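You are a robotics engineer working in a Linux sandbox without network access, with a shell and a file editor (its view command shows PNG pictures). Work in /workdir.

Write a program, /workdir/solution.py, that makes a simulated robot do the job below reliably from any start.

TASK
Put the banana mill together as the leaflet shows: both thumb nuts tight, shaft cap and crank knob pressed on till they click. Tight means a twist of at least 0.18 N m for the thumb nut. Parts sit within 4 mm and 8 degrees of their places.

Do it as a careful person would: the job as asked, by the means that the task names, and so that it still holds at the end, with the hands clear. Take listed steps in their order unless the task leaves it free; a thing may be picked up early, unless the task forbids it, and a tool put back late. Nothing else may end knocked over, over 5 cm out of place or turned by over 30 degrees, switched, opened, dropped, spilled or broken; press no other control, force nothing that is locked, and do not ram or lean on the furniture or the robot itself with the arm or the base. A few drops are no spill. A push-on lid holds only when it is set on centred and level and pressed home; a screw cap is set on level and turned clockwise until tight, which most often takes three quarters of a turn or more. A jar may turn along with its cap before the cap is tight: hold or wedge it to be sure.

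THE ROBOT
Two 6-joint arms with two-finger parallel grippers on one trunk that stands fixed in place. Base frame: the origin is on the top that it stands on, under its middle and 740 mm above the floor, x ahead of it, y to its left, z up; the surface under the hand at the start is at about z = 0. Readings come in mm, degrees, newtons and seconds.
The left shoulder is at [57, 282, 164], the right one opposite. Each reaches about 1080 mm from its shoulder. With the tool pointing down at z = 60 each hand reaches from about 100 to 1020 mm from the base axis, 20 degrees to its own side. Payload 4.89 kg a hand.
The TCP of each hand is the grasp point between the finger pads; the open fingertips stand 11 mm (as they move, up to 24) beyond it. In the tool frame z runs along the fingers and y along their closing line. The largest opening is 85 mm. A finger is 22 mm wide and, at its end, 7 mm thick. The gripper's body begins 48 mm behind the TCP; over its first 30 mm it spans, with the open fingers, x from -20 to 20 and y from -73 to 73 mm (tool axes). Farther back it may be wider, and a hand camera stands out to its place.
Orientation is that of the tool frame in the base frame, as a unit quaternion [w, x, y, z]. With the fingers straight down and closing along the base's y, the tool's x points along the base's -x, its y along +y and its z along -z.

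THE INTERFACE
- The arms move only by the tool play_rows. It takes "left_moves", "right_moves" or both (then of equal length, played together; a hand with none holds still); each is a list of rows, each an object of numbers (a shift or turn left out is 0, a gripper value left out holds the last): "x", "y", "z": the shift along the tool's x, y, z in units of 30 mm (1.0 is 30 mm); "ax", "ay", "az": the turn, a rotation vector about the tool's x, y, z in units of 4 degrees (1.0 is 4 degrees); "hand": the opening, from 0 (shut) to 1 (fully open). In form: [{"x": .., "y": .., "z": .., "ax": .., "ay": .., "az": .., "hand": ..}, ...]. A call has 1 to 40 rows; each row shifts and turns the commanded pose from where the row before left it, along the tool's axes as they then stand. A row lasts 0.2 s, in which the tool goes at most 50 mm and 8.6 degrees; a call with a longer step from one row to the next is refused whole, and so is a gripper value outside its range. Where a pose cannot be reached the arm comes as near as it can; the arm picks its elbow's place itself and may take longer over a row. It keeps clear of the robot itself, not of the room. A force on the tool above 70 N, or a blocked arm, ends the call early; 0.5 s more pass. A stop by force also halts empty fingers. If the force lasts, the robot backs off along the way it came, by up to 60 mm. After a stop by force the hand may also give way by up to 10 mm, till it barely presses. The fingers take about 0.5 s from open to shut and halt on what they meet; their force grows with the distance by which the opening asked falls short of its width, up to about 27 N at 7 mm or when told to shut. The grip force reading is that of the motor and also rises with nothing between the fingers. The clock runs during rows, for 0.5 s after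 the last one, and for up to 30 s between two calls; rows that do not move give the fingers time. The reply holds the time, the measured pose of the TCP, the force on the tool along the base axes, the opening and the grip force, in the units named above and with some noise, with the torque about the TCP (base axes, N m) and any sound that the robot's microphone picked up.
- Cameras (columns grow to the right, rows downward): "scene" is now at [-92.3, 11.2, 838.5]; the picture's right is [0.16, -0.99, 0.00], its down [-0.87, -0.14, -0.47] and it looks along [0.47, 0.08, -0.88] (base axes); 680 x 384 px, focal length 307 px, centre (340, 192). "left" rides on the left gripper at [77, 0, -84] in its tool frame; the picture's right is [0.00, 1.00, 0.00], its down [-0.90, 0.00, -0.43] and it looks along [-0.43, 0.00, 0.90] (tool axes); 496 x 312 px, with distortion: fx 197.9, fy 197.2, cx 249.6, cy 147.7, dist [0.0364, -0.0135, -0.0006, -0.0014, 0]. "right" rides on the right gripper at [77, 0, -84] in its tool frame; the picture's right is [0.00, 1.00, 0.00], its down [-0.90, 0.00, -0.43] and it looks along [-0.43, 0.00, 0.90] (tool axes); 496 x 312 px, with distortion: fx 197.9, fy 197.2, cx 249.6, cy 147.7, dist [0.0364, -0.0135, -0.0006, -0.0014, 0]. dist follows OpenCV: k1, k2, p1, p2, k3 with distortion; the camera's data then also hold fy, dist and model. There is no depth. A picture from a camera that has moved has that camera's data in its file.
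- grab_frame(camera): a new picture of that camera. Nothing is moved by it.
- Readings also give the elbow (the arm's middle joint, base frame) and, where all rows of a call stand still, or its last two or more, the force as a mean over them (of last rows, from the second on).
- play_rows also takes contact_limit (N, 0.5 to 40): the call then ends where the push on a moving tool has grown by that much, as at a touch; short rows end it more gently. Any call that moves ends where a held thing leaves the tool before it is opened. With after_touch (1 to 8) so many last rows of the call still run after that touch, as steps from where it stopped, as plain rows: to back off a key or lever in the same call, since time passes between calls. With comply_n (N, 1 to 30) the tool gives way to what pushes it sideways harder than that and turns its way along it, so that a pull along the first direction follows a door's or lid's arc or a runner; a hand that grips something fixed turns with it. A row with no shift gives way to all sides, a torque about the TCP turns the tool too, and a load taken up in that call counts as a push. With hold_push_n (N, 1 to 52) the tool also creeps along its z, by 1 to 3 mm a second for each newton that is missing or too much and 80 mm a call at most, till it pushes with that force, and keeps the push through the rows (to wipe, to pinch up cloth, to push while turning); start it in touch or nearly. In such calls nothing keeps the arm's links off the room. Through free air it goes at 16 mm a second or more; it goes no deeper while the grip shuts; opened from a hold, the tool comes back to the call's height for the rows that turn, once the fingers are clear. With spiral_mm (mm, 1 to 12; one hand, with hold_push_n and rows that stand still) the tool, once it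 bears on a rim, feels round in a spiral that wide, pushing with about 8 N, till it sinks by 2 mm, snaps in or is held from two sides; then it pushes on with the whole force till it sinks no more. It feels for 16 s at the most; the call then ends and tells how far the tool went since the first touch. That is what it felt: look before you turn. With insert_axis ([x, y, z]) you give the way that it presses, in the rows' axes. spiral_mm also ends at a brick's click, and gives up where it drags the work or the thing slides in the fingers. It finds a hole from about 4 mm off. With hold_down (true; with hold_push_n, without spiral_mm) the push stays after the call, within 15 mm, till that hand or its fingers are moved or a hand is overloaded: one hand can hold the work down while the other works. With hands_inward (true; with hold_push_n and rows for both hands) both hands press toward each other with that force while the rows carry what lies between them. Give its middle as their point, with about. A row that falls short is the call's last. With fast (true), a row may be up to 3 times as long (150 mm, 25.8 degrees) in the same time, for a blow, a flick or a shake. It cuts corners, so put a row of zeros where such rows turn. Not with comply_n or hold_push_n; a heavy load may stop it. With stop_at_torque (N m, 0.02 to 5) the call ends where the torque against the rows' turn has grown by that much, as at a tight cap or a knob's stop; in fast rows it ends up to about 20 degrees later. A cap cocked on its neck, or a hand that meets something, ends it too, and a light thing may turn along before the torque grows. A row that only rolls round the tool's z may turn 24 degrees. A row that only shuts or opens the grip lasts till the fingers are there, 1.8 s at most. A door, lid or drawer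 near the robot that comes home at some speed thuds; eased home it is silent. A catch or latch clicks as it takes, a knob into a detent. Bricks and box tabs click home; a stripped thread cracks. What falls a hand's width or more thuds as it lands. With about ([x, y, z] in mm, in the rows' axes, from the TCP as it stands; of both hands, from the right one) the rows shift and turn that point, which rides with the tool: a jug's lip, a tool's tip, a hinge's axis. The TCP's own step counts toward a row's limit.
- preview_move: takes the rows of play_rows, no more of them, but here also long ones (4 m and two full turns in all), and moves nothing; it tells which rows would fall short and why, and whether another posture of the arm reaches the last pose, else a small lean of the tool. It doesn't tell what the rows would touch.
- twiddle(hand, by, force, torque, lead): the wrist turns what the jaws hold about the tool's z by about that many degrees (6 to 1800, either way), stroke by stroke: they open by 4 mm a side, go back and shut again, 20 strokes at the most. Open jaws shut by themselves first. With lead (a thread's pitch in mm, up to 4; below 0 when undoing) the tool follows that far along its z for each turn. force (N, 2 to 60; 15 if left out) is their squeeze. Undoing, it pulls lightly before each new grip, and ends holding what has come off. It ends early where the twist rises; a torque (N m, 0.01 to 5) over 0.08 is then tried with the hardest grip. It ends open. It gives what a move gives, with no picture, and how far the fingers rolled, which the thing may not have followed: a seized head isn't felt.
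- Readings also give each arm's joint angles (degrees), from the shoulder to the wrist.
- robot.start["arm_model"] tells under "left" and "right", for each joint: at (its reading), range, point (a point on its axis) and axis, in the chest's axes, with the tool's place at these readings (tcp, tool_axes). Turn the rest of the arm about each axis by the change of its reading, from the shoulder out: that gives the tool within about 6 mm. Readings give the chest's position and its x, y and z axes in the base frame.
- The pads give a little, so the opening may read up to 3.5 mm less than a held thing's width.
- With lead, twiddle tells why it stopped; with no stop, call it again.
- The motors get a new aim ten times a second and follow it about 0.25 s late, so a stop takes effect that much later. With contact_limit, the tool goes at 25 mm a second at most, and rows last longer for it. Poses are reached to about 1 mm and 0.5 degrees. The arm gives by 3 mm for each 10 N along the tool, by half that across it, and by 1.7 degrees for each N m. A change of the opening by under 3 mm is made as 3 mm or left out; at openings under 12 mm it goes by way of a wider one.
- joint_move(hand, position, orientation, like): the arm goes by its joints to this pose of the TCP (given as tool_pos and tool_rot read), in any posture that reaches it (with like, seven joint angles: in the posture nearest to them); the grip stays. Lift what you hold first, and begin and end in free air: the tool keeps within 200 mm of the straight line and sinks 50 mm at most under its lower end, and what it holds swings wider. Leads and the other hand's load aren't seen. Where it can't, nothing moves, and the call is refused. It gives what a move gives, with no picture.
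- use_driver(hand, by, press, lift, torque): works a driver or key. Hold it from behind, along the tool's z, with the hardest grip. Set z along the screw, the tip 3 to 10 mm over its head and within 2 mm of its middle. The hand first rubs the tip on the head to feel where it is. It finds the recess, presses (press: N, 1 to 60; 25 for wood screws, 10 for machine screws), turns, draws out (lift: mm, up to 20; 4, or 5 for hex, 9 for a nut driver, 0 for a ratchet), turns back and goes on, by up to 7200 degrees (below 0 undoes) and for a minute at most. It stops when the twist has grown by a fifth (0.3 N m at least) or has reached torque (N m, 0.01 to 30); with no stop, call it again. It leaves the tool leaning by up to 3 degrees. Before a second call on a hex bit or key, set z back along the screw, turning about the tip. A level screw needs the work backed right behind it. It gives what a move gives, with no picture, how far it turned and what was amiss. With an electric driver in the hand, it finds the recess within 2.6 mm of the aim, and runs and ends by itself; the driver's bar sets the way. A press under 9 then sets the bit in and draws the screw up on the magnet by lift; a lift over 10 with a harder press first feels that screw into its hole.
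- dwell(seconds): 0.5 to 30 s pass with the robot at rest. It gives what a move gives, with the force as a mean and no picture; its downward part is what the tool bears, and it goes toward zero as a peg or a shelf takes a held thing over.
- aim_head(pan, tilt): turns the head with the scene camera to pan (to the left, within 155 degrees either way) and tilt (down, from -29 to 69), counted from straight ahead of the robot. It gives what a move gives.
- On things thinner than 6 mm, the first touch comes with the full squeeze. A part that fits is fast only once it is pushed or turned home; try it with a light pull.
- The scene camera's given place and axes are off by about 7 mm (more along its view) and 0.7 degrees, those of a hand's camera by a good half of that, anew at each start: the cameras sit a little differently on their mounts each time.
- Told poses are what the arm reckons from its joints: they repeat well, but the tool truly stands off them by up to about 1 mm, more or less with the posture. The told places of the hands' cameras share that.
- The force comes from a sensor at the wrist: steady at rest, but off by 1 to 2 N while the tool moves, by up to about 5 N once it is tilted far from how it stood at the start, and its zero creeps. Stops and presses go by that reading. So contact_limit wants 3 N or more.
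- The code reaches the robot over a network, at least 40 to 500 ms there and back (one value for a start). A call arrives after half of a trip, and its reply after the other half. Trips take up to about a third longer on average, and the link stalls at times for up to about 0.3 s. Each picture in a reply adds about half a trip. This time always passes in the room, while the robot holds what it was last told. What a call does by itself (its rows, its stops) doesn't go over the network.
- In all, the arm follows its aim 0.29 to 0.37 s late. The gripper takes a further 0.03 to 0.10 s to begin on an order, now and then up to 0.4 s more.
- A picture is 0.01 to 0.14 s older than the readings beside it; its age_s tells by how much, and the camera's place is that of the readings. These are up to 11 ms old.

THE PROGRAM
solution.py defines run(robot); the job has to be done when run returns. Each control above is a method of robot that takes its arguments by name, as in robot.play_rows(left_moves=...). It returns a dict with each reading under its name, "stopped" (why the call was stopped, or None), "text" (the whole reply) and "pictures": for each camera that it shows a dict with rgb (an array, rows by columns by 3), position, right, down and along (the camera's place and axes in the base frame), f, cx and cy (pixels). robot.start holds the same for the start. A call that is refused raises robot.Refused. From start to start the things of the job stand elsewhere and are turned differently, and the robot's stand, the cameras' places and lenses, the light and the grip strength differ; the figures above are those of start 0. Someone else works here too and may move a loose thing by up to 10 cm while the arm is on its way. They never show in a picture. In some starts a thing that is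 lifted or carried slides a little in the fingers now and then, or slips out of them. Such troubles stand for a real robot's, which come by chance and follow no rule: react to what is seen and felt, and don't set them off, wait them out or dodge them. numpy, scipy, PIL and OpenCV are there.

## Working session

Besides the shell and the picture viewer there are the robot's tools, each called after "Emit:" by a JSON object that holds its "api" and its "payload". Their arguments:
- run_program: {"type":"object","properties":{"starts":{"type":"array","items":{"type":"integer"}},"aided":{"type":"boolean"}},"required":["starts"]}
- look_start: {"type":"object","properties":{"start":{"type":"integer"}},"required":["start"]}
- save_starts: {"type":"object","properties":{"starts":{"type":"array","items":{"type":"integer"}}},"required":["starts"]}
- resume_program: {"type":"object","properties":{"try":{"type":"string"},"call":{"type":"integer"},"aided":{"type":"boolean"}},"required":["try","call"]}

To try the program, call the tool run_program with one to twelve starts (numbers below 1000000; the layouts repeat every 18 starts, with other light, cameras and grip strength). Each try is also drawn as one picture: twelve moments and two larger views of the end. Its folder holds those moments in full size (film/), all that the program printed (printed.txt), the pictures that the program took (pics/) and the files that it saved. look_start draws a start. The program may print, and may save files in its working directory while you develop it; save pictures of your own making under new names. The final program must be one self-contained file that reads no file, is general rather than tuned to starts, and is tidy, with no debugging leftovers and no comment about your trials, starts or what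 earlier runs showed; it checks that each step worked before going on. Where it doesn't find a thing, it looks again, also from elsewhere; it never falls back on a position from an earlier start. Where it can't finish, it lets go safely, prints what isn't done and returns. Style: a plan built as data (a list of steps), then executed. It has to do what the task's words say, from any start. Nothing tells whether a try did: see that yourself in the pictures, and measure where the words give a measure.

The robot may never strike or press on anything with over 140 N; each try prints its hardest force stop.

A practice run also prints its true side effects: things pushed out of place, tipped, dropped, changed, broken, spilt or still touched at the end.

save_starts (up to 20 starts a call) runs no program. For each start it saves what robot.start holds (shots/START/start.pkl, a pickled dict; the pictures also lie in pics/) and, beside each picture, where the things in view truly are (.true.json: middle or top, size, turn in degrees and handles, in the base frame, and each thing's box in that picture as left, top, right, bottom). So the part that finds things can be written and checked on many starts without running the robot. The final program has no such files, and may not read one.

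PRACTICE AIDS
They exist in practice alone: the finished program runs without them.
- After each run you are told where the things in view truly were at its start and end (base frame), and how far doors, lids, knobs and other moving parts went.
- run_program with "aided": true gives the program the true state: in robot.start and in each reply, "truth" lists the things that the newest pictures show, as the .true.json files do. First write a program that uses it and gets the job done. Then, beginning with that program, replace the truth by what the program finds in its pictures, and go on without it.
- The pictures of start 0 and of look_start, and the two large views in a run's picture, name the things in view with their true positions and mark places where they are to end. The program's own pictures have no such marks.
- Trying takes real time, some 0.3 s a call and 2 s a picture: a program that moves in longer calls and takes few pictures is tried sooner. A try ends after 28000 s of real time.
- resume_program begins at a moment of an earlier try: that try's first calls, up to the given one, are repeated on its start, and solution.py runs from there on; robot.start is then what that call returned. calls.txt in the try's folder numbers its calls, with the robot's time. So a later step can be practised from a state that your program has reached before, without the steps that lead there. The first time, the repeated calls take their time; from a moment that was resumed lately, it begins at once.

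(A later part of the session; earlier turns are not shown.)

```bash
cd /workdir/dev; cat src/60_arm.py src/70_motion.py src/75_grasps.py
```

```text
# ---------------------------------------------------------------------------
# An arm's kinematics and the room that it takes.
# ---------------------------------------------------------------------------

def bead_chain(a, b, radius):
    """Spheres (x, y, z, radius) that fill a rod from a to b."""
    share = np.linspace(0, 1, 2 + int(np.linalg.norm(b - a) / radius))[:, None]
    return np.column_stack([a + share * (b - a), np.full(len(share), radius)])


def bead_gap(first, second):
    distance = np.linalg.norm(first[:, None, :3] - second[None, :, :3], axis=2)
    return (distance - first[:, None, 3] - second[None, :, 3]).min()


def box_gap(points, boxes):
    """The least distance from the points to the boxes; below 0 where a point is inside one."""
    if not len(points):
        return np.inf
    out = np.maximum(boxes[:, 0] - points[:, None], points[:, None] - boxes[:, 1])
    return (np.linalg.norm(np.maximum(out, 0), axis=2) + np.minimum(out.max(2), 0)).min()


def box_corners(boxes):
    return boxes[:, list(itertools.product((0, 1), repeat=3)), (0, 1, 2)].reshape(-1, 3)


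HAND_BEADS = np.array([(0, 0, -130, 42), (0, 0, -85, 44), (80, 0, -98, 28), (0, 48, -65, 32), (0, -48, -65, 32),
                       (0, 30, -10, 28), (0, -30, -10, 28)], float)
HEAD_POLE = np.concatenate([bead_chain(np.array([0, 0, 0.0]), np.array([0, 0, 760.0]), 35),
                            [(0, 0, 0, 65), (-50, 0, 830, 90)]])


class Arm:
    """A six-joint arm with its elbow up and its wrist ahead of its forearm."""

    def __init__(self, name, start):
        model = start['arm_model'][name]
        points = np.array(model['point']) + start['chest position']
        pitch, roll = unit(model['axis'][1]), unit(model['axis'][5])
        self.side = 1 if name == 'left' else -1
        self.foot = points[0]
        self.upper, self.fore = (np.linalg.norm(np.cross(points[j] - points[i], pitch)) for i, j in ((1, 3), (3, 4)))
        self.offset = abs((points[5] - points[0]) @ pitch)
        self.wrist = abs((points[6] - points[5]) @ roll)
        self.tool = np.linalg.norm(np.cross(np.array(model['tcp']) + start['chest position'] - points[5], roll))
        self.limits = np.delete(np.array(model['range']), 2, 0) + (4, -4)
        self.limits[4, 0] = 22
        self.limits[4, 1] = 158

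    def _plane(self, pan):
        c, s = np.cos(pan), np.sin(pan)
        return np.array([c, -self.side * s, 0]), np.array([-s, -self.side * c, 0])

    def _chain(self, joints):
        pan, lift, elbow, pitch, yaw, roll = np.radians(joints)
        out, inward = self._plane(pan)
        bend = self.foot + self.upper * (np.cos(lift) * Z + np.sin(lift) * out)
        end = bend + self.fore * (np.cos(lift + elbow) * Z + np.sin(lift + elbow) * out)
        lean = lift + elbow - pitch
        link = np.cos(lean) * out - np.sin(lean) * Z
        z = -np.sin(yaw) * (np.cos(lean) * Z + np.sin(lean) * out) + np.cos(yaw) * inward
        x = -np.cos(roll) * link + self.side * np.sin(roll) * np.cross(z, link)
        centre = end + self.offset * inward + self.wrist * link
        return pose(np.column_stack([x, np.cross(z, x), z]), centre + self.tool * z), inward, bend, end, centre, link

    def forward(self, joints):
        return self._chain(joints)[0]

    def solve(self, T):
        """The joint angles for a tool pose, or None."""
        z = T[:3, 2]
        centre = T[:3, 3] - self.tool * z - self.foot
        reach = np.hypot(*centre[:2])
        if reach < self.offset + 40:
            return None
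        pan = np.arctan2(-self.side * centre[1], centre[0]) - np.arcsin(self.offset / reach)
        out, inward = self._plane(pan)
        lean = np.arctan2(-z @ out, -z[2])
        link = np.cos(lean) * out - np.sin(lean) * Z
        end = centre - self.wrist * link
        span = np.hypot(end @ out, end[2])
        cosine = (span ** 2 - self.upper ** 2 - self.fore ** 2) / (2 * self.upper * self.fore)
        if abs(cosine) > 0.97:
            return None
        elbow = np.arccos(cosine)
        lift = np.arctan2(end @ out, end[2]) - np.arctan2(self.fore * np.sin(elbow), self.upper + self.fore * cosine)
        roll = np.arctan2(self.side * T[:3, 0] @ np.cross(z, link), -T[:3, 0] @ link)
        joints = np.degrees([pan, lift, elbow, lift + elbow - lean, np.arccos(z @ inward), roll])
        return joints if ((joints > self.limits[:, 0]) & (joints < self.limits[:, 1])).all() else None

    def beads(self, joints):
        """Spheres round the shoulder and upper arm, the forearm, the wrist and the hand."""
        T, inward, bend, end, centre, link = self._chain(joints)
        shoulder = [bead_chain(self.foot * (1, 1, 0), self.foot + 15 * Z, 68),
                    bead_chain(self.foot + 60 * inward, self.foot + 155 * inward, 66),
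                    bead_chain(self.foot + 138 * inward, bend + 138 * inward, 52)]
        fore = [bead_chain(bend + 155 * inward, bend, 64), bead_chain(bend + 7 * inward, end + 7 * inward, 42)]
        wrist = [bead_chain(end - 15 * inward, end + self.offset * inward, 45),
                 bead_chain(centre - (self.wrist + 20) * link, centre, 45),
                 bead_chain(centre - 20 * T[:3, 2], centre + 80 * T[:3, 2], 43)]
        hand = np.column_stack([apply(T, HAND_BEADS[:, :3]), HAND_BEADS[:, 3]])
        return np.concatenate(shoulder), np.concatenate(fore), np.concatenate(wrist), hand

    def self_gap(self, joints, others):
        """How clear the arm stays of itself and of the given spheres."""
        shoulder, fore, wrist, hand = self.beads(joints)
        return min(bead_gap(np.concatenate([wrist, hand]), shoulder), bead_gap(hand, fore),
                   bead_gap(np.concatenate([shoulder[3:], fore, wrist, hand]), others))


# ---------------------------------------------------------------------------
# Moving a hand, and looking with it.
# ---------------------------------------------------------------------------

class Trouble(Exception):
    """A step did not go as it should."""


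class Hand:
    """One hand: its arm, its camera and what it holds."""

    ROW_SHIFT, ROW_TURN = 42.0, 8.0
    TRAVEL_GAP, TRAVEL_HEIGHT, SELF_GAP = 18.0, 100.0, 36.0
    SIGHT = unit((-0.28, 0, 1))    # a line of sight that passes the fingers, in the tool frame

    def __init__(self, cell, name):
        self.cell, self.name = cell, name
        self.arm = Arm(name, cell.robot.start)
        self.aim = self.pose       # where the rows so far have sent the tool
        self.mount = inverse(self.pose) @ told_pose(cell.robot.start['pictures'][name])
        self.rest = shift(400, self.arm.side * 470, 380) @ DOWN
        self.load, self.grip, self.pinch = None, None, None    # the held thing, its pose in the tool frame, the hold

    def reading(self, key):
        return self.cell.readings[f'{self.name}_{key}']

    @property
    def pose(self):
        return pose(Rotation.from_quat(np.roll(self.reading('tool_rot'), -1)).as_matrix(), self.reading('tool_pos'))

    @property
    def width(self):
        return float(np.clip(self.reading('width'), 0, FULL_WIDTH))

    @property
    def joints(self):
        return np.delete(np.array(self.reading('joint angles'), float), 2)

    @property
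    def other(self):
        return self.cell.hands['right' if self.name == 'left' else 'left']

    # Playing rows.

    def play(self, poses, width=None, **options):
        """Go through the poses, one a row. Returns why the robot stopped, or None."""
        for first in range(0, len(poses), 40):
            rows, aim = [], self.aim
            for T in poses[first:first + 40]:
                step, aim = inverse(aim) @ T, T
                numbers = map(float, [*step[:3, 3] / 30, *spin_of(step) / 4])
                rows.append(dict(zip(('x', 'y', 'z', 'ax', 'ay', 'az'), numbers)))
            if width is not None:
                rows[0]['hand'] = float(np.clip(width / FULL_WIDTH, 0, 1))
            stopped = self.cell.call('play_rows', **{f'{self.name}_moves': rows}, **options)['stopped']
            self.aim = self.pose if stopped or 'hold_push_n' in options else aim
            self.check_load(stopped)
            if stopped:
                return stopped
        return None

    def check_load(self, stopped):
        if self.load is None:
            return
        thing = self.load
        thing.pose = self.pose @ self.grip
        if self.width < 1.5 or 'left the tool' in (stopped or ''):
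            self.load, thing.lost = None, True
            raise Trouble(f'the {thing.kind.name} slipped out of the fingers')

    def straight(self, start, goal, step=ROW_SHIFT):
        distance, angle = gap(start, goal)
        count = int(max(1, np.ceil(distance / step), np.ceil(angle / self.ROW_TURN)))
        return [between(start, goal, (i + 1) / count) for i in range(count)]

    def line(self, goal, step=20.0, width=None):
        stopped = self.play(self.straight(self.aim, goal, step) + [goal], width)
        if stopped:
            raise Trouble(f'the {self.name} hand was stopped: {stopped}')

    def feel_toward(self, goal, limit, step=3.0):
        """Go straight toward the goal till the push on the tool has grown by the limit."""
        return self.play(self.straight(self.aim, goal, step), contact_limit=limit)

    def push_down(self, force, poses=None, **options):
        down = [float(v) for v in -self.aim[2, :3]]
        self.play(poses or [self.aim] * 5, hold_push_n=force, insert_axis=down, **options)

    def settle(self, goal):
        """Nudge the tool till it reads the goal pose."""
        for _ in range(3):
            distance, angle = gap(self.pose, goal)
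            if distance < 0.55 and angle < 0.4:
                return
            self.aim = self.pose
            self.line(goal)

    def set_width(self, width):
        self.play([self.aim] * 3, width)

    # Finding a free way.

    def boxes(self, width=None):
        """The hand's boxes at its opening and at the given one, and a box round what it holds."""
        boxes = [hand_boxes(self.width)] + [hand_boxes(width) for _ in range(width is not None)]
        if self.load is not None:
            corners = apply(self.grip, self.load.shape.corners)
            boxes.append([(corners.min(0), corners.max(0))])
        return np.concatenate(boxes)

    def obstacles(self, other_rests=False):
        other = self.other
        return np.concatenate([HEAD_POLE, *other.arm.beads(other.arm.solve(other.rest) if other_rests else other.joints)])

    def can_stand(self, T, room, obstacles, least=SELF_GAP):
        """Whether the arm reaches a pose and stays clear of the robot and of the room."""
        joints = self.arm.solve(T)
        return (joints is not None and self.arm.self_gap(joints, obstacles) > least
                and room.bead_gap(np.concatenate(self.arm.beads(joints)[1:3])) > 12)

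    def sweep(self, start, end):
        """Poses for the rows of a move from one set of joint angles to another."""
        fine = [self.arm.forward(start + share * (end - start)) for share in np.linspace(0, 1, 9)]
        steps = np.array([gap(a, b) for a, b in zip(fine, fine[1:])]) / (self.ROW_SHIFT, self.ROW_TURN)
        count = int(np.ceil(8 * steps.max() + 1e-6))
        return [self.arm.forward(start + (i + 1) / count * (end - start)) for i in range(count)]

    def routes(self, start, goal):
        """The poses of ways from start to goal: the direct one first, then ever higher ones."""
        for height, back in [(0, 0), *itertools.product((170, 230, 300, 380, 460), (0, 50, 120))]:
            ends = [T @ shift(z=-back) for T in (start, goal)]
            tops = [moved(T, Z * max(0, height - T[2, 3])) for T in ends]
            joints = [self.arm.solve(T) for T in tops]
            if joints[0] is not None and joints[1] is not None:
                legs = [self.straight(a, b) if gap(a, b)[0] > 0.5 else []
                        for a, b in ((start, ends[0]), (ends[0], tops[0]), (tops[1], ends[1]), (ends[1], goal))]
                yield legs[0] + legs[1] + self.sweep(*joints) + legs[2] + legs[3]

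    def route(self, goal, room, width=None):
        """The poses of a free way to the goal, or None. Near its ends it may be as tight as they are."""
        obstacles, boxes = self.obstacles(), self.boxes(width)
        least = min(self.SELF_GAP, self.arm.self_gap(self.joints, obstacles) - 2)

        def margins(T):
            lowest = apply(T, box_corners(boxes))[:, 2].min()
            return np.array([room.box_gap(T, boxes) - self.TRAVEL_GAP, lowest - self.TRAVEL_HEIGHT])

        ends = [(T, margins(T) - 1) for T in (self.aim, goal)]

        def is_free(T):
            allowed = [margin + 0.15 * np.linalg.norm(T[:3, 3] - end[:3, 3]) for end, margin in ends]
            return (margins(T) > np.minimum(0, np.minimum(*allowed))).all()

        for poses in self.routes(self.aim, goal):
            halves = [between(a, b, 0.5) for a, b in zip([self.aim] + poses, poses)]
            if all(map(is_free, poses + halves)) and all(self.can_stand(T, room, obstacles, least) for T in poses):
                return poses
        return None

    def travel(self, goal, width=None):
        poses = self.route(goal, self.cell.room(self.load), width)
        if poses is None:
            raise Trouble(f'the {self.name} hand has no free way')
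        stopped = self.play(poses + [goal], width)
        distance, angle = gap(self.pose, goal)
        if stopped or distance > 6 or angle > 3:
            self.aim = self.pose
            raise Trouble(f'the {self.name} hand did not arrive ({stopped or "out of reach"})')

    def clear_of(self, T, away, least=0, width=None):
        """The nearest pose on a straight way from T at which the hand has room to travel."""
        room, boxes = self.cell.room(self.load), self.boxes(width)
        poses = (moved(T, distance * away) for distance in range(int(least), 200, 10))
        return next((U for U in poses if room.box_gap(U, boxes) > self.TRAVEL_GAP), moved(T, 200 * away))

    def approach(self, goal, away, width=None):
        """Travel to the goal, with the last stretch straight in from the given direction."""
        self.travel(self.clear_of(goal, away, 0, width), width)
        if gap(self.aim, goal)[0] > 1:
            self.line(goal)

    def withdraw(self, away, least=50):
        self.line(self.clear_of(self.aim, away, least))
        if gap(self.pose, self.aim)[0] > 2:
            self.aim = self.pose

    def park(self):
        if gap(self.pose, self.rest)[0] > 10:
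            self.travel(self.rest, FULL_WIDTH)

    # Looking.

    def look(self):
        picture = self.cell.robot.grab_frame(camera=self.name)['pictures'][self.name]
        return View(picture, self.pose @ self.mount, *self.cell.robot_outline(self))

    def outlook(self, spot, radius, distance, slant, earlier, screens):
        """A free tool pose that shows the room round a spot well, from another side than the earlier views."""
        room, obstacles, boxes = self.cell.room(), self.obstacles(), hand_boxes(FULL_WIDTH)
        points = spot + np.column_stack([circle(radius * 0.7, 12), np.full(12, 3)])
        other = [Screen(boxes_shape(self.other.boxes()), self.other.pose)]
        options = []
        for farther, yaw, tilt in itertools.product((0, 40, 90, 150), range(0, 360, 30), range(-45, 31, 15)):
            T = turn(Z, yaw) @ turn(Y, -tilt) @ DOWN
            sight = T[:3, :3] @ self.SIGHT
            T = moved(T, spot - (distance + farther) * sight - T[:3, :3] @ self.mount[:3, 3])
            joints = self.arm.solve(T)
            if joints is not None:
                alike = sum(max(0, 65 - angle_between(sight, spot - view.eye))
                            + 0.3 * max(0, 70 - gap(view.camera, T @ self.mount)[1]) for view in earlier)
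                options.append((0.6 * abs(angle_between(sight, -Z) - slant) + 0.25 * farther + alike
                                + 0.08 * abs(joints - self.joints).max(), T))

        def further(T):
            if room.box_gap(T, boxes) < self.TRAVEL_GAP or not self.can_stand(T, room, obstacles):
                return np.inf
            beads = np.concatenate(self.arm.beads(self.arm.solve(T))[:2])
            return 120 * (1 - in_sight(apply(T, self.mount[:3, 3]), points, screens + other, beads).mean())

        while options:
            T = cheapest(options, further)[1]
            if T is None or self.route(T, room, FULL_WIDTH) is not None:
                return T
            options = [option for option in options if option[1] is not T]
        return None

    def look_at(self, spot, radius, distance, slants, screens=(), earlier=()):
        """Views of a spot, one for each slant from the vertical, as far as the hand can take them."""
        views = []
        for slant in slants:
            T = self.outlook(spot, radius, distance, slant, [*earlier, *views], list(screens))
            if T is not None:
                self.travel(T, FULL_WIDTH)
                views.append(self.look())
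        return views

    def calibrate(self, views, base):
        """Find how the camera truly sits from its views of the base and of the fingers. Returns the base's pose."""
        tools = [view.camera @ inverse(self.mount) for view in views]
        fingers = copy.copy(views[-1])
        fingers.screens, strips = (), strips_shape(self.width)

        def mount(x):
            return nudge(x[6:], shift(*self.mount[:3, 3])) @ self.mount

        def of_base(x):
            T = nudge(x, shift(*base.pose[:3, 3])) @ base.pose
            return [(view, base.shape, view.camera @ inverse(tool @ mount(x)) @ T, ()) for view, tool in zip(views, tools)]

        def of_both(x):
            return of_base(x) + [(fingers, strips, fingers.camera @ inverse(mount(x)), ())] * 2

        spreads = (10, 10, 0.7, 0.2, 0.2, 5, 5, 5, 7, 1, 1, 1)
        x = align(of_both, spreads, (4, 2, 2), align(of_base, spreads, (9, 6, 4, 2)))
        self.mount = mount(x)
        for view, tool in zip(views, tools):
            view.camera = tool @ self.mount
        return levelled(nudge(x, shift(*base.pose[:3, 3])) @ base.pose)


# ---------------------------------------------------------------------------
# Choosing how to hold a thing, so that it can be both picked up and put down.
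# ---------------------------------------------------------------------------

LEAST_MARGIN = 8.0    # by which the fingers open wider than what they take


@dataclass
class Move:
    hand: Hand
    pinch: Pinch
    grip: np.ndarray     # the thing's pose in the tool frame
    start: np.ndarray    # its poses before and after, each chosen among those that look the same
    goal: np.ndarray
    cost: float


@functools.lru_cache(None)
def grips(kind):
    """The ways to hold a kind of thing, as (cost, pinch, the thing's pose in the tool frame)."""
    found = []
    for pinch, flip, tilt, short, aside in itertools.product(kind.pinches, (0, 180) if kind.period else (0,),
                                                             range(-180, 180, 15), (0, 1.5, 3.5), (0, 3, -3, 6, -6)):
        bite = pinch.bite - short
        grip = inverse(pinch.frame @ turn(Z, flip) @ turn(Y, tilt) @ DOWN @ shift(aside, 0, bite - fingertip(pinch.width)))
        points, boxes = apply(grip, kind.shape.cloud), hand_boxes(pinch.width + 1)
        if bite >= 3 and box_gap(points, boxes[PADS]) > 0 and box_gap(points, np.delete(boxes, PADS, 0)) > 3:
            found.append((2.5 * short + 0.7 * abs(aside) + 3 * (not pinch.fits), pinch, grip))
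    return sorted(found, key=lambda option: option[0])


def least_gap(room, T, away, width):
    """How clear the hand stays on a straight way out from T."""
    boxes, least = hand_boxes(width), np.inf
    for distance in range(0, 181, 20):
        here = room.box_gap(moved(T, distance * away), boxes)
        least = min(least, here)
        if not 0 < here < 25:
            break
    return least


def opening(room, T, width):
    """The widest handy opening for taking or leaving something of this width at T."""
    tightest = min(4, least_gap(room, T, -T[:3, 2], width + LEAST_MARGIN))
    return next(width + margin for margin in (18, 13, LEAST_MARGIN)
                if least_gap(room, T, -T[:3, 2], width + margin) >= tightest)


def stance(hand, tools, width, room, bound=np.inf):
    """The cost and the index of the best of these tool poses for taking or leaving something of this width."""
    obstacles, options = hand.obstacles(other_rests=True), []
    for i, T in enumerate(tools):
        tilt = angle_between(T[:3, 2], -Z)
        joints = hand.arm.solve(T) if tilt < 62 else None
        if joints is not None:
            strain = 0.01 * abs(joints[5]) + 0.2 * max(0, abs(joints[5]) - 130) + 0.2 * max(0, abs(joints[4] - 90) - 35)
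            options.append((0.3 * tilt + strain + 0.03 * max(0, 100 - T[1, 3] * hand.arm.side), i))

    def further(i):
        T = tools[i]
        space = least_gap(room, T, Z, width)
        if space > 0.8:
            space = min(space, least_gap(room, T, -T[:3, 2], width + LEAST_MARGIN))
        ways = (T, T @ shift(z=-90), moved(T, 110 * Z))
        if space <= 0.8 or not all(hand.can_stand(U, room, obstacles) for U in ways):
            return np.inf
        return 1.5 * max(0, 5 - space)

    return cheapest(options, further, bound)


def plan_move(hands, thing, goals, room, fitting):
    """The best way to bring a thing to one of the goals, or None."""
    starts = [thing.pose @ S for S in thing.kind.symmetries()]
    best, bound = None, np.inf
    for cost, pinch, grip in grips(thing.kind):
        if cost >= bound - 2:
            break
        for hand in hands if pinch.fits or not fitting else ():
            taking, i = stance(hand, np.array(starts) @ inverse(grip), pinch.width, room, bound - cost)
            if i is not None:
                leaving, j = stance(hand, np.array(goals) @ inverse(grip), pinch.width, room, bound - cost - taking)
                if j is not None:
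                    bound = cost + taking + leaving
                    best = Move(hand, pinch, grip, starts[i], goals[j], bound)
    return best


def lying_poses(kind, spot):
    """For each way in which a kind of thing can lie, the most upright first, its poses on a spot."""
    for down in sorted(kind.rests, key=lambda down: unit(down)[2]):
        T = spin(swing(down, -Z)) @ shift(*-kind.shape.middle)
        T = moved(T, -apply(T, kind.shape.corners)[:, 2].min() * Z)
        yield [shift(*spot) @ turn(Z, yaw) @ T for yaw in range(0, 360, 15)]
```

```bash
cd /workdir/dev; cat src/80_cell.py src/90_plan.py; cat lab.py d1.py fake.py
```

```text
# ---------------------------------------------------------------------------
# The robot at its table: the skills that the plan calls on.
# ---------------------------------------------------------------------------

class Cell:
    def __init__(self, robot):
        self.robot, self.readings, self.sounds = robot, dict(robot.start), []
        self.hands = {name: Hand(self, name) for name in ('left', 'right')}
        self.world, self.explored = None, False

    def call(self, control, **arguments):
        try:
            reply = getattr(self.robot, control)(**arguments)
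        except self.robot.Refused as refusal:
            raise Trouble(f'{control} was refused: {refusal}') from None
        self.readings.update(reply)
        self.sounds.append(str(reply.get('heard', '')))
        return reply

    def room(self, *without):
        """What the hands must keep clear of: till the table is explored, all that could stand on it."""
        if self.world is None:
            return Room(np.zeros((0, 3)), lambda points: np.clip(0.8 * points[:, 0] - 263, 185, 275))
        room = self.world.room(*without)
        if not self.explored:
            room.floor = lambda points: 185 if self.world.base.pose is None else 95
        return room

    def robot_outline(self, viewer=None):
        """The screens and the spheres by which the robot itself can block a view."""
        screens, beads = [], []
        for hand in self.hands.values():
            boxes = hand_boxes(hand.width)[:9 if hand is viewer else None]
            screens.append(Screen(boxes_shape(boxes + [[-1], [1]]), hand.pose))
            beads += hand.arm.beads(hand.joints)[:2 if hand is viewer else 3]
        return screens, np.concatenate(beads)

    def take_turn(self, hand):
        hand.other.park()
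        return hand

    def hand_near(self, spot):
        return self.take_turn(self.hands['left' if spot[1] > 100 else 'right'])

    # Finding things.

    def explore(self):
        """Find the board, calibrate both hand cameras on the base and find every part."""
        for hand in sorted(self.hands.values(), key=lambda hand: -hand.arm.side * hand.pose[1, 3]):
            hand.park()
        world = self.world = World(self.find_board(), [(0, 0)] + [hand.arm.foot[:2] for hand in self.hands.values()])
        self.explored, views = False, []
        for hand in self.hands.values():
            own = self.survey(hand, 320)
            if world.base.pose is None:
                world.base.pose = world.find(world.base, own)
            if world.base.pose is None:
                own += self.survey(hand, 400, 30)
                world.base.pose = world.find(world.base, own)
            if world.base.pose is None:
                raise Trouble('the base of the mill is not to be seen')
            own += hand.look_at(apply(world.base.pose, 15 * Z), 90, 250, (15, 35, 35, 35))
            world.base.pose = hand.calibrate(own, world.base)
            views += own
        world.board = fit(BOARD, world.board, views, (15, 15, 0.01, 0.01, 0.01, 2), reaches=(9, 5, 2))
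        for thing in world.things[1:]:
            thing.pose = world.find(thing, views)
        self.explored = True
        for thing in world.things:
            if thing.pose is None:
                self.seek(thing)

    def find_board(self):
        for pan, tilt in ((8, 60), (-10, 55), (25, 55)):
            self.call('aim_head', pan=pan, tilt=tilt)
            picture = self.robot.grab_frame(camera='scene')['pictures']['scene']
            board = find_board(View(picture, told_pose(picture), *self.robot_outline()))
            if board is not None:
                return levelled(board, 0)
        raise Trouble('the board is not to be seen')

    def survey(self, hand, distance, slant=10):
        """Views of a hand's half of the board and of the table round it."""
        self.take_turn(hand)
        corners = np.array([(320, 70, 0), (320, -150, 0), (110, -170, 0), (110, 70, 0)]) * (-hand.arm.side, 1, 1)
        return [view for spot in apply(self.world.board, corners) for view in hand.look_at(spot, 120, distance, [slant])]

    def seek(self, thing):
        """Look for a thing round the place where it last was, then all over the table."""
        last = None if thing.pose is None else thing.middle * (1, 1, 0) + BOARD_TOP * Z
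        thing.pose, thing.seat, thing.lost = None, None, False
        looks = [lambda distance=distance, slant=slant: [view for hand in self.hands.values()
                                                         for view in self.survey(hand, distance, slant)]
                 for distance, slant in ((300, 10), (260, 35))]
        if last is not None:
            looks.insert(0, lambda: self.hand_near(last).look_at(last, 130, 260, (10, 30, 30), self.world.screens()))
        for look in looks:
            thing.pose = self.world.find(thing, look())
            if thing.pose is not None:
                return
        raise Trouble(f'a {thing.kind.name} is not to be seen')

    def close_views(self, hand, thing, earlier=()):
        radius = thing.shape.radius
        return hand.look_at(thing.middle, radius, 135 + radius, (30, 30), self.world.screens(thing), earlier)

    def examine(self, hand, thing):
        """Look closely at a thing from two sides and renew its pose. Returns the views."""
        views = self.close_views(self.take_turn(hand), thing)
        if thing.seat is None:
            score, T = self.world.search(thing, thing.middle, 10, views)
        else:
            score, T = self.world.search_over_seat(thing, views)
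        if score < LIKELY:
            thing.lost = True
            raise Trouble(f'the {thing.kind.name} is not where it was')
        thing.pose = T
        return views

    def track_mill(self, views):
        """Renew the mill's pose from views of it. Returns what slight rise and lean they still show."""
        world, base = self.world, self.world.base
        seen = world.sight_mill(views) @ base.pose
        if world.mill_likeness(seen, views) < LIKELY:
            score, T = world.search(base, base.middle, 130, views)
            if T is not None:
                T = min((T @ S for S in base.kind.symmetries()), key=lambda T: gap(T, base.pose)[1])
            if T is None or world.mill_likeness(T, views) < LIKELY:
                raise Trouble('the mill is not to be made out')
            world.move_mill(T)
            seen = world.sight_mill(views) @ base.pose
        world.move_mill(levelled(seen))
        return seen @ inverse(base.pose)

    # Taking and leaving things.

    def plan(self, thing, goals, fitting, hands=None):
        return plan_move(hands or list(self.hands.values()), thing, goals, self.world.room(thing), fitting)

    def plan_lay_down(self, thing, hands=None):
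        """The best way to lay a thing on a free spot, as upright as one hold allows."""
        for goals in lying_poses(thing.kind, self.world.free_spots(thing.middle)[0]):
            move = self.plan(thing, goals, False, hands)
            if move is not None:
                return move
        return None

    def pick(self, thing, move, views):
        hand, width, world = self.take_turn(move.hand), move.pinch.width, self.world
        T = move.start @ inverse(move.grip)
        hand.approach(T @ shift(z=-55), -T[:3, 2], opening(world.room(thing), T, width))
        view, screens = hand.look(), world.screens(thing)
        thing.pose = fit(thing.shape, move.start, [view, *views], (3, 3, 0.2, 0.2, 0.2, 3), screens)
        if likeness(thing.kind, thing.pose, [view], screens)[0] < 0.3:
            raise Trouble(f'the {thing.kind.name} has moved')
        T = thing.pose @ inverse(move.grip)
        hand.line(T @ shift(z=-40))
        if hand.feel_toward(T, 6, 5) and gap(hand.pose, T)[0] > 3:
            raise Trouble(f'the fingers met something on their way to the {thing.kind.name}')
        hand.settle(T)
        miss = (inverse(hand.pose) @ T)[:3, 3] * (1, 0, 1)
        hand.set_width(0)
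        if not -4 < hand.width - width < 2.5:
            hand.set_width(width + 13)
            raise Trouble(f'the fingers did not close on the {thing.kind.name} as they should')
        hand.load, hand.grip, hand.pinch = thing, shift(*miss) @ move.grip, move.pinch
        thing.seat = None
        hand.withdraw(Z, 30)

    def release(self, hand):
        thing, hand.load = hand.load, None
        hand.set_width(opening(self.world.room(thing), hand.aim, hand.pinch.width))
        hand.withdraw(-hand.aim[:3, 2], 60)

    def lay_down(self, hand, goal):
        T = goal @ inverse(hand.grip)
        hand.approach(moved(T, 15 * Z), Z)
        hand.feel_toward(moved(T, -4 * Z), 4, 2)
        self.release(hand)

    def let_go(self):
        """Lay down whatever is held, and bring both hands into the open."""
        for hand in self.hands.values():
            if self.room(hand.load).box_gap(hand.pose, hand.boxes()) < hand.TRAVEL_GAP and self.explored:
                hand.withdraw(Z if hand.load else -hand.aim[:3, 2], 10)
            if hand.load is not None:
                for goals in lying_poses(hand.load.kind, self.world.free_spots(hand.load.middle)[0]):
                    i = stance(hand, np.array(goals) @ inverse(hand.grip), hand.pinch.width, self.room(hand.load))[1]
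                    if i is not None:
                        self.lay_down(self.take_turn(hand), goals[i])
                        break

    # Fitting parts.

    def seats(self, step):
        return [self.world.base.pose @ moved(S, step.seat) for S in KINDS[step.kind].symmetries()]

    def choose(self, step):
        """Of the loose things of a step's kind, the one that is best to take."""
        things = [thing for thing in self.world.things if thing.kind.name == step.kind and thing.seat is None]
        if len(things) == 1:
            return things[0]
        moves = [self.plan(thing, self.seats(step), True) for thing in things]
        return things[np.argmin([move.cost if move else np.inf for move in moves])]

    def fetch(self, step, thing):
        """Pick a thing up so that it can be fitted, by way of a free spot if need be. Returns the move."""
        for _ in range(4):
            move = self.plan(thing, self.seats(step), True) or self.plan_lay_down(thing)
            hand = move.hand if move else self.hand_near(thing.middle)
            views = self.examine(hand, thing)
            move = self.plan(thing, self.seats(step), True, [hand]) or self.plan(thing, self.seats(step), True)
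            if move is not None:
                self.pick(thing, move, views)
                return move
            move = self.plan_lay_down(thing)
            if move is None:
                break
            self.pick(thing, move, views)
            self.lay_down(move.hand, move.goal)
        raise Trouble(f'there is no way to take hold of the {thing.kind.name}')

    def sight_grip(self, hand, view, thorough):
        """Renew the pose of the held thing in the fingers; if it has slid, with a look from the other hand."""
        thing, screens = hand.load, self.world.screens(hand.load)
        frame = pose(hand.pose[:3, :3], (thing.pose @ hand.pinch.frame)[:3, 3])
        kept = fit(thing.shape, thing.pose, [view], (0.5, 0.4, 0.5, 0.4, 0.6, 1), screens, frame, (3, 2))
        slid = self.world.search_in_fingers(thing, frame, [view])
        scores = [likeness(thing.kind, T, [view], screens)[0] for T in (kept, slid)]
        if thorough or scores[1] > scores[0] + 0.06:
            sides = hand.other.look_at(thing.middle, thing.shape.radius, 190, [55], screens, [view])
            for side in sides:
                side.camera = inverse(self.world.sight_mill([side])) @ side.camera
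            kept = self.world.search_in_fingers(thing, frame, [view, *sides])
            hand.other.park()
        thing.pose, hand.grip = kept, inverse(hand.pose) @ kept

    def take_aim(self, hand, step, seat, thorough):
        """From above the seat, measure the mill and the held thing. Returns the tool pose that seats it."""
        world, view = self.world, hand.look()
        view.camera = inverse(self.track_mill([view])) @ view.camera
        goal = world.base.pose @ seat
        if step.carrier != 'base':
            carrier = next(thing for thing in world.mill() if thing.kind.name == step.carrier)
            carrier.pose = fit(carrier.shape, carrier.pose, [view], (0.4, 0.4, 0.01, 0.01, 0.01, 2),
                               world.screens(carrier), reaches=(3, 2))
            play = carrier.pose @ inverse(world.base.pose @ carrier.seat)
            goal = play @ goal if step.keyed else moved(goal, apply(play, goal[:3, 3]) - goal[:3, 3])
        self.sight_grip(hand, view, thorough)
        if not hand.load.kind.period:
            held = hand.load.pose
            goal = pose((spin(swing(held[:3, 2], goal[:3, 2] * np.sign(held[2, 2] * goal[2, 2]))) @ held)[:3, :3], goal[:3, 3])
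        return goal @ inverse(hand.grip)

    def lower(self, hand, step, home):
        """Lower the held thing from over its seat, feeling for the way in. Returns whether it got down."""
        def height():
            return hand.pose[2, 3] - home[2, 3]

        def go_down(limit):
            hand.feel_toward(moved(hand.aim, -(height() + 4) * Z), limit)

        hand.line(moved(home, (step.entry + 4) * Z))
        hand.settle(hand.aim)
        go_down(4)
        for limit in (6, 9):
            if height() > 2.5:
                hand.push_down(8, spiral_mm=4)
            if height() > 2.5:
                go_down(limit)
        return height() < 2.5

    def fit_in(self, step, thing, move):
        hand, seat = move.hand, inverse(self.world.base.pose) @ move.goal
        home = moved(move.goal @ inverse(hand.grip), step.proud * Z)
        hand.approach(moved(home, (step.entry + 14) * Z), Z)
        for thorough in (False, True, True):
            home = moved(self.take_aim(hand, step, seat, thorough), step.proud * Z)
            if self.lower(hand, step, home):
                thing.seat = seat
                self.release(hand)
                return
            hand.line(moved(hand.aim, (home[2, 3] + step.entry + 14 - hand.aim[2, 3]) * Z), 8)
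            hand.aim = hand.pose
        raise Trouble(f'the {thing.kind.name} does not go down onto its seat')

    def is_seated(self, hand, thing, proud):
        """Whether a thing sits on its seat, or at most so proud of it; in doubt, with a look from two more sides."""
        world, views = self.world, [hand.look()]
        for _ in range(2):
            lean = self.track_mill(views)
            for view in views:
                view.camera = inverse(lean) @ view.camera
            proper, screens = world.base.pose @ thing.seat, world.screens(thing)
            fits = [fit(thing.shape, moved(proper, rise * Z), views, (0.7, 0.7, 0.5, 0.3, 0.3, 3), screens, reaches=(4, 2))
                    for rise in np.arange(proud, -1, -2.0)]
            score, T = max(((likeness(thing.kind, T, views, screens)[0], T) for T in fits), key=lambda found: found[0])
            if score > max(0.3, world.search_over_seat(thing, views)[0] - 0.12):
                thing.pose = pose(turn(Z, spin_of(T @ inverse(proper))[2])[:3, :3] @ proper[:3, :3], T[:3, 3])
                return True
            views = self.close_views(hand, thing, views)
        return False

    def upright_stance(self, hand, point, width, thing):
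        """The pose in which the fingertips stand straight down at a point, with the wrist near its middle."""
        tools = [shift(*point) @ turn(Z, yaw) @ DOWN @ shift(z=-fingertip(width)) for yaw in range(0, 360, 15)]
        i = stance(hand, tools, width, self.world.room(thing))[1]
        if i is None:
            raise Trouble(f'the hand cannot get at the {thing.kind.name}')
        return tools[i]

    def screw(self, hand, thing):
        """Turn a nut that sits on its post down till it is tight."""
        width = thing.kind.pinches[0].width
        T = self.upright_stance(hand, apply(self.world.base.pose @ thing.seat, 6.5 * Z), width, thing)
        hand.approach(T, Z, width + 13)
        hand.settle(T)
        for _ in range(6):
            stopped = self.call('twiddle', hand=hand.name, by=1800, force=20, torque=NUT_TORQUE, lead=NUT_PITCH)['stopped']
            hand.aim = hand.pose
            if stopped:
                break
            hand.line(moved(hand.aim, T[:3, 3] - hand.aim[:3, 3]))
        hand.withdraw(Z, 60)
        if 'torque asked' not in (stopped or ''):
            raise Trouble(f'the nut did not come tight ({stopped or "it keeps turning"})')

    def press(self, hand, thing):
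        """Press a thing home with the shut fingers, ever harder, till it clicks."""
        def clicked():
            return any('snap' in sound or 'click' in sound for sound in self.sounds)

        T = self.upright_stance(hand, apply(thing.pose, thing.shape.corners[:, 2].max() * Z), 0, thing)
        hand.approach(moved(T, 12 * Z), Z, 0)
        hand.settle(hand.aim)
        if hand.feel_toward(moved(T, -6 * Z), 4, 2):
            for force in (10, 18, 26, 34, 42, 50):
                hand.push_down(force)
                if clicked():
                    break
        hand.withdraw(Z, 70)
        hand.set_width(50)
        if not clicked():
            raise Trouble(f'the {thing.kind.name} did not click')

    def perform(self, step):
        """Fit one part and make it fast, starting over from where things stand after any trouble."""
        thing, hand, self.sounds = self.choose(step), None, []
        for _ in range(ATTEMPTS):
            try:
                self.let_go()
                if thing.lost or thing.pose is None:
                    self.seek(thing)
                if thing.seat is None or not self.is_seated(hand, thing, step.proud):
                    move = self.fetch(step, thing)
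                    hand, self.sounds = move.hand, []
                    self.fit_in(step, thing, move)
                    if not self.is_seated(hand, thing, step.proud):
                        raise Trouble(f'the {step.kind} does not sit on its seat')
                if step.finish is not None:
                    step.finish(self, hand, thing)
                    if not self.is_seated(hand, thing, 0):
                        raise Trouble(f'the {step.kind} is not down on its seat')
                return
            except Trouble as trouble:
                print(f'{step.name}: {trouble}')
        raise Trouble('too many attempts')


# ---------------------------------------------------------------------------
# The plan: the leaflet's steps, in its order.
# ---------------------------------------------------------------------------

ATTEMPTS = 8
NUT_TORQUE, NUT_PITCH = 0.28, 1.25


@dataclass
class Step:
    name: str
    kind: str
    seat: tuple              # where the part's origin belongs, in the mill's frame
    entry: float             # how far it goes down from its first possible touch
    carrier: str = 'base'    # the part that it goes onto or into
    keyed: bool = False      # its place turns with that part
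    proud: float = 0.0       # how far it stands over its seat till it is made fast
    finish: object = None    # the skill that makes it fast


PLAN = [
    Step('cup into the ring', 'cup', (0, 0, 15.3), 5),
    Step('hopper over the posts', 'hopper', (0, 0, 60.3), 69),
    Step('sieve into the hopper', 'sieve', (0, 0, 87.3), 37, 'hopper'),
    Step('paddle onto the pin', 'paddle', (0, 0, 90.3), 22, 'sieve'),
    Step('left sleeve', 'sleeve', (-POST_X, 0, 89.3), 65),
    Step('right sleeve', 'sleeve', (POST_X, 0, 89.3), 65),
    Step('bridge over the posts', 'bridge', (0, 0, 132), 33),
    Step('left thumb nut', 'nut', (-POST_X, 0, 140), 6, proud=8, finish=Cell.screw),
    Step('right thumb nut', 'nut', (POST_X, 0, 140), 6, proud=8, finish=Cell.screw),
    Step('crank onto the shaft', 'crank', (0, 0, 140), 25, 'paddle', keyed=True),
    Step('shaft cap', 'cap', (0, 0, 155), 8, 'paddle', proud=2, finish=Cell.press),
    Step('crank knob', 'knob', (CRANK_ARM, 0, 149), 13, 'crank', keyed=True, proud=2, finish=Cell.press),
]


def run(robot):
    cell, left = Cell(robot), list(PLAN)
    try:
        cell.explore()
        while left:
            cell.perform(left[0])
            print(f'{left.pop(0).name}: done')
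    except Trouble as trouble:
        print(f'Giving up: {trouble}. Not done: {", ".join(step.name for step in left)}.')
    try:
        cell.let_go()
        for hand in cell.hands.values():
            hand.park()
    except Trouble as trouble:
        print(f'The hands could not be parked: {trouble}.')
import pickle,glob,os,sys,json,time
for f in sorted(glob.glob('/workdir/dev/src/*.py')): exec(compile(open(f).read(),f,'exec'))
np.set_printoptions(precision=2,suppress=True,linewidth=170)
KIND={'yellow catch cup':'cup','mill hopper':'hopper','sieve plate':'sieve','masher paddle':'paddle','spacer sleeve':'sleeve','bridge bar':'bridge','mill crank':'crank','thumb nut':'nut','shaft cap':'cap','crank knob':'knob','mill base':'base'}
SH={k:KINDS[k].shape for k in KINDS}
START0=pickle.load(open('/workdir/shots/0/start.pkl','rb'))
ARMS={h:Arm(h,START0) for h in ('left','right')}
def toolpose(st,h): return pose(Rotation.from_quat(np.roll(st[h+'_tool_rot'],-1)).as_matrix(),st[h+'_tool_pos'])
def load(f,mounts=None):
    d=pickle.load(open(f,'rb')); st=d['state']; cam=d['cam']; tools={h:toolpose(st,h) for h in ARMS}
    scr=[Screen(boxes_shape(hand_boxes(st[h+'_width'])[:9 if h==cam else 13]+[[-1],[1]]),tools[h]) for h in ARMS]
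    beads=np.concatenate([np.concatenate(ARMS[h].beads(np.delete(st[h+'_joint angles'],2))[:2 if h==cam else 3]) for h in ARMS])
    told=inverse(tools[cam])@told_pose(d['pic'])
    v=View(d['pic'],tools[cam]@(mounts[cam] if mounts else told),scr,beads)
    v.tool=tools[cam]; v.told=told; v.cam=cam; v.state=st; v.name=os.path.basename(f)[:-4]; v.rgb=d['pic']['rgb']; v.width=st[cam+'_width']
    return v
def truths(n):
    tr={}
    for f in glob.glob(f'/workdir/data/{n}/*.pkl'):
        d=pickle.load(open(f,'rb')); d=d.get('state',d)
        for t in d.get('truth') or []: tr[(t['name'],tuple(np.round(np.array(t['centre'])/12)) if t['name'] in('thumb nut','spacer sleeve') else 0)]=t
    return list(tr.values())
def overlay(v,items,size=300,margin=10,box=None,gam=0.8,col=(255,0,255)):
    pts=[v.project(apply(T,visible_edges(s,T,v,sc[0] if sc else ())[0])) for s,T,*sc in items]
    pts=np.concatenate(pts) if pts else np.zeros((0,2))
    if box is None:
        q=np.concatenate([v.project(apply(T,s.corners)) for s,T,*_ in items]); q=np.clip(q,0,v.size)
        c=(q.min(0)+q.max(0))/2; h=(q.max(0)-q.min(0)).max()/2+margin
    else: c,h=np.array(box[:2]),box[2]
    k=size/(2*h); M=np.array([[k,0,size/2-k*c[0]],[0,k,size/2-k*c[1]]])
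    im=cv2.warpAffine((255*(v.rgb[:,:,::-1]/255.)**gam).astype(np.uint8),M,(size,size),flags=cv2.INTER_CUBIC)
    for p in pts@M[:,:2].T+M[:,2]:
        if np.abs(p).max()<5000: cv2.circle(im,(int(p[0]*16),int(p[1]*16)),13,col,-1,cv2.LINE_AA,4)
    cv2.putText(im,getattr(v,'name',''),(4,14),0,0.5,(0,255,255),1)
    return im
def sheet(ims,cols,out='/workdir/pics/m.png'):
    ims=list(ims)
    while len(ims)%cols: ims.append(ims[0]*0)
    cv2.imwrite(out,np.vstack([np.hstack(ims[i:i+cols]) for i in range(0,len(ims),cols)]))
def truth_things(n):
    out=[]
    for t in truths(n):
        if t['name'] not in KIND: continue
        k=KIND[t['name']]; sh=SH[k]; R=turn(Z,t['yaw']); mid=sh.middle.copy()
        if k=='knob': R=turn(Z,t['yaw']+90)@turn(Y,t['tilt'])
        if k=='base': mid[2]=77
        if k=='paddle': mid=np.array([6.5,0,37])
        out.append((k,shift(*t['centre'])@R@shift(*-mid),t))
    return out
def all_views(n,pat='*_??'):
    M=pickle.load(open('/workdir/dev/mounts.pkl','rb'))
    return [load(f,M[n]) for f in sorted(glob.glob(f'/workdir/data/{n}/{pat}.pkl'))]
exec(open('lab.py').read())
ORDER='base hopper bridge cup sieve paddle crank sleeve sleeve nut nut knob cap'.split()
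for n in map(int,sys.argv[1:]):
    th=truth_things(n); b=[T for k,T,t in th if k=='base'][0]; V=all_views(n)
    W=World(moved(b,-16*Z),[KINDS[k] for k in ORDER],np.array([(0,0),(60,420),(60,-420)])); ims=[]; print('\nstart',n,end=': ')
    for t in W.things:
        t0=time.time(); k=t.kind.name; res=[]
        for sp in W.spots(t.kind,V,8):
            res.append(W.search(t,sp,8+0.45*t.shape.radius,V))
            if res[-1][0]>0.55: break
        if not res: print(k,'none'); continue
        sc,T=max(res,key=lambda r:r[0]); t.pose=T
        e=min(((np.linalg.norm((U-T)@[*(t.shape.middle*([0,0,1] if k=='paddle' else 1)),1]),angle_between(U[:3,2],T[:3,2]),x['tilt']) for j,U,x in th if j==k),key=lambda e:e[0])
        o=sorted([r[0] for r in res]+[0,0])[::-1]; print(f'{k[:3]} {sc:.2f}/{o[1]:.2f}'+(f' <<{np.array(e).round(0)}' if e[0]>3 or abs(angle_between(T[:3,2],Z)-e[2])>6 else ''),end=' | ')
        v=best_views(V,t.middle,t.shape.radius,W.screens(t))[0]; ims.append(overlay(v,[(t.shape,T,W.screens(t))],240))
    pickle.dump([(t.kind.name,t.pose) for t in W.things],open(f'found{n}.pkl','wb'))
    sheet(ims,7,f'/workdir/pics/d{n}.png')
class Fake:
    """kinematic stand-in"""
    class Refused(Exception): pass
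    def __init__(s,n):
        s.start=pickle.load(open(f'/workdir/shots/{n}/start.pkl','rb')); s.arms={h:Arm(h,s.start) for h in ('left','right')}; s.r=dict(s.start); s.rows=0
        if not s.start.get('truth') or 1:
            import json,glob
            tr={}
            for f in glob.glob(f'/workdir/shots/{n}/pics/*.true.json'):
                d=json.load(open(f)); d=d['things'] if isinstance(d,dict) else d
                for t in d: tr[(t['name'],tuple(t['centre']))]=t
            s.start['truth']=list(tr.values())
        s.T={h:pose(Rotation.from_quat(np.roll(s.start[h+'_tool_rot'],-1)).as_matrix(),s.start[h+'_tool_pos']) for h in s.arms}
    def play_rows(s,**k):
        for h in s.arms:
            for r in k.get(h+'_moves',[]):
                s.T[h]=s.T[h]@shift(r['x']*30,r['y']*30,r['z']*30)@spin([4*r['ax'],4*r['ay'],4*r['az']]); s.rows+=1
            s.r[h+'_tool_pos']=s.T[h][:3,3]; s.r[h+'_tool_rot']=np.roll(Rotation.from_matrix(s.T[h][:3,:3]).as_quat(),1); s.r[h+'_joint angles']=np.insert(s.arms[h].solve(s.T[h]),2,0)
        return dict(s.r,stopped=None)
    def grab_frame(s,camera): return s.start
```

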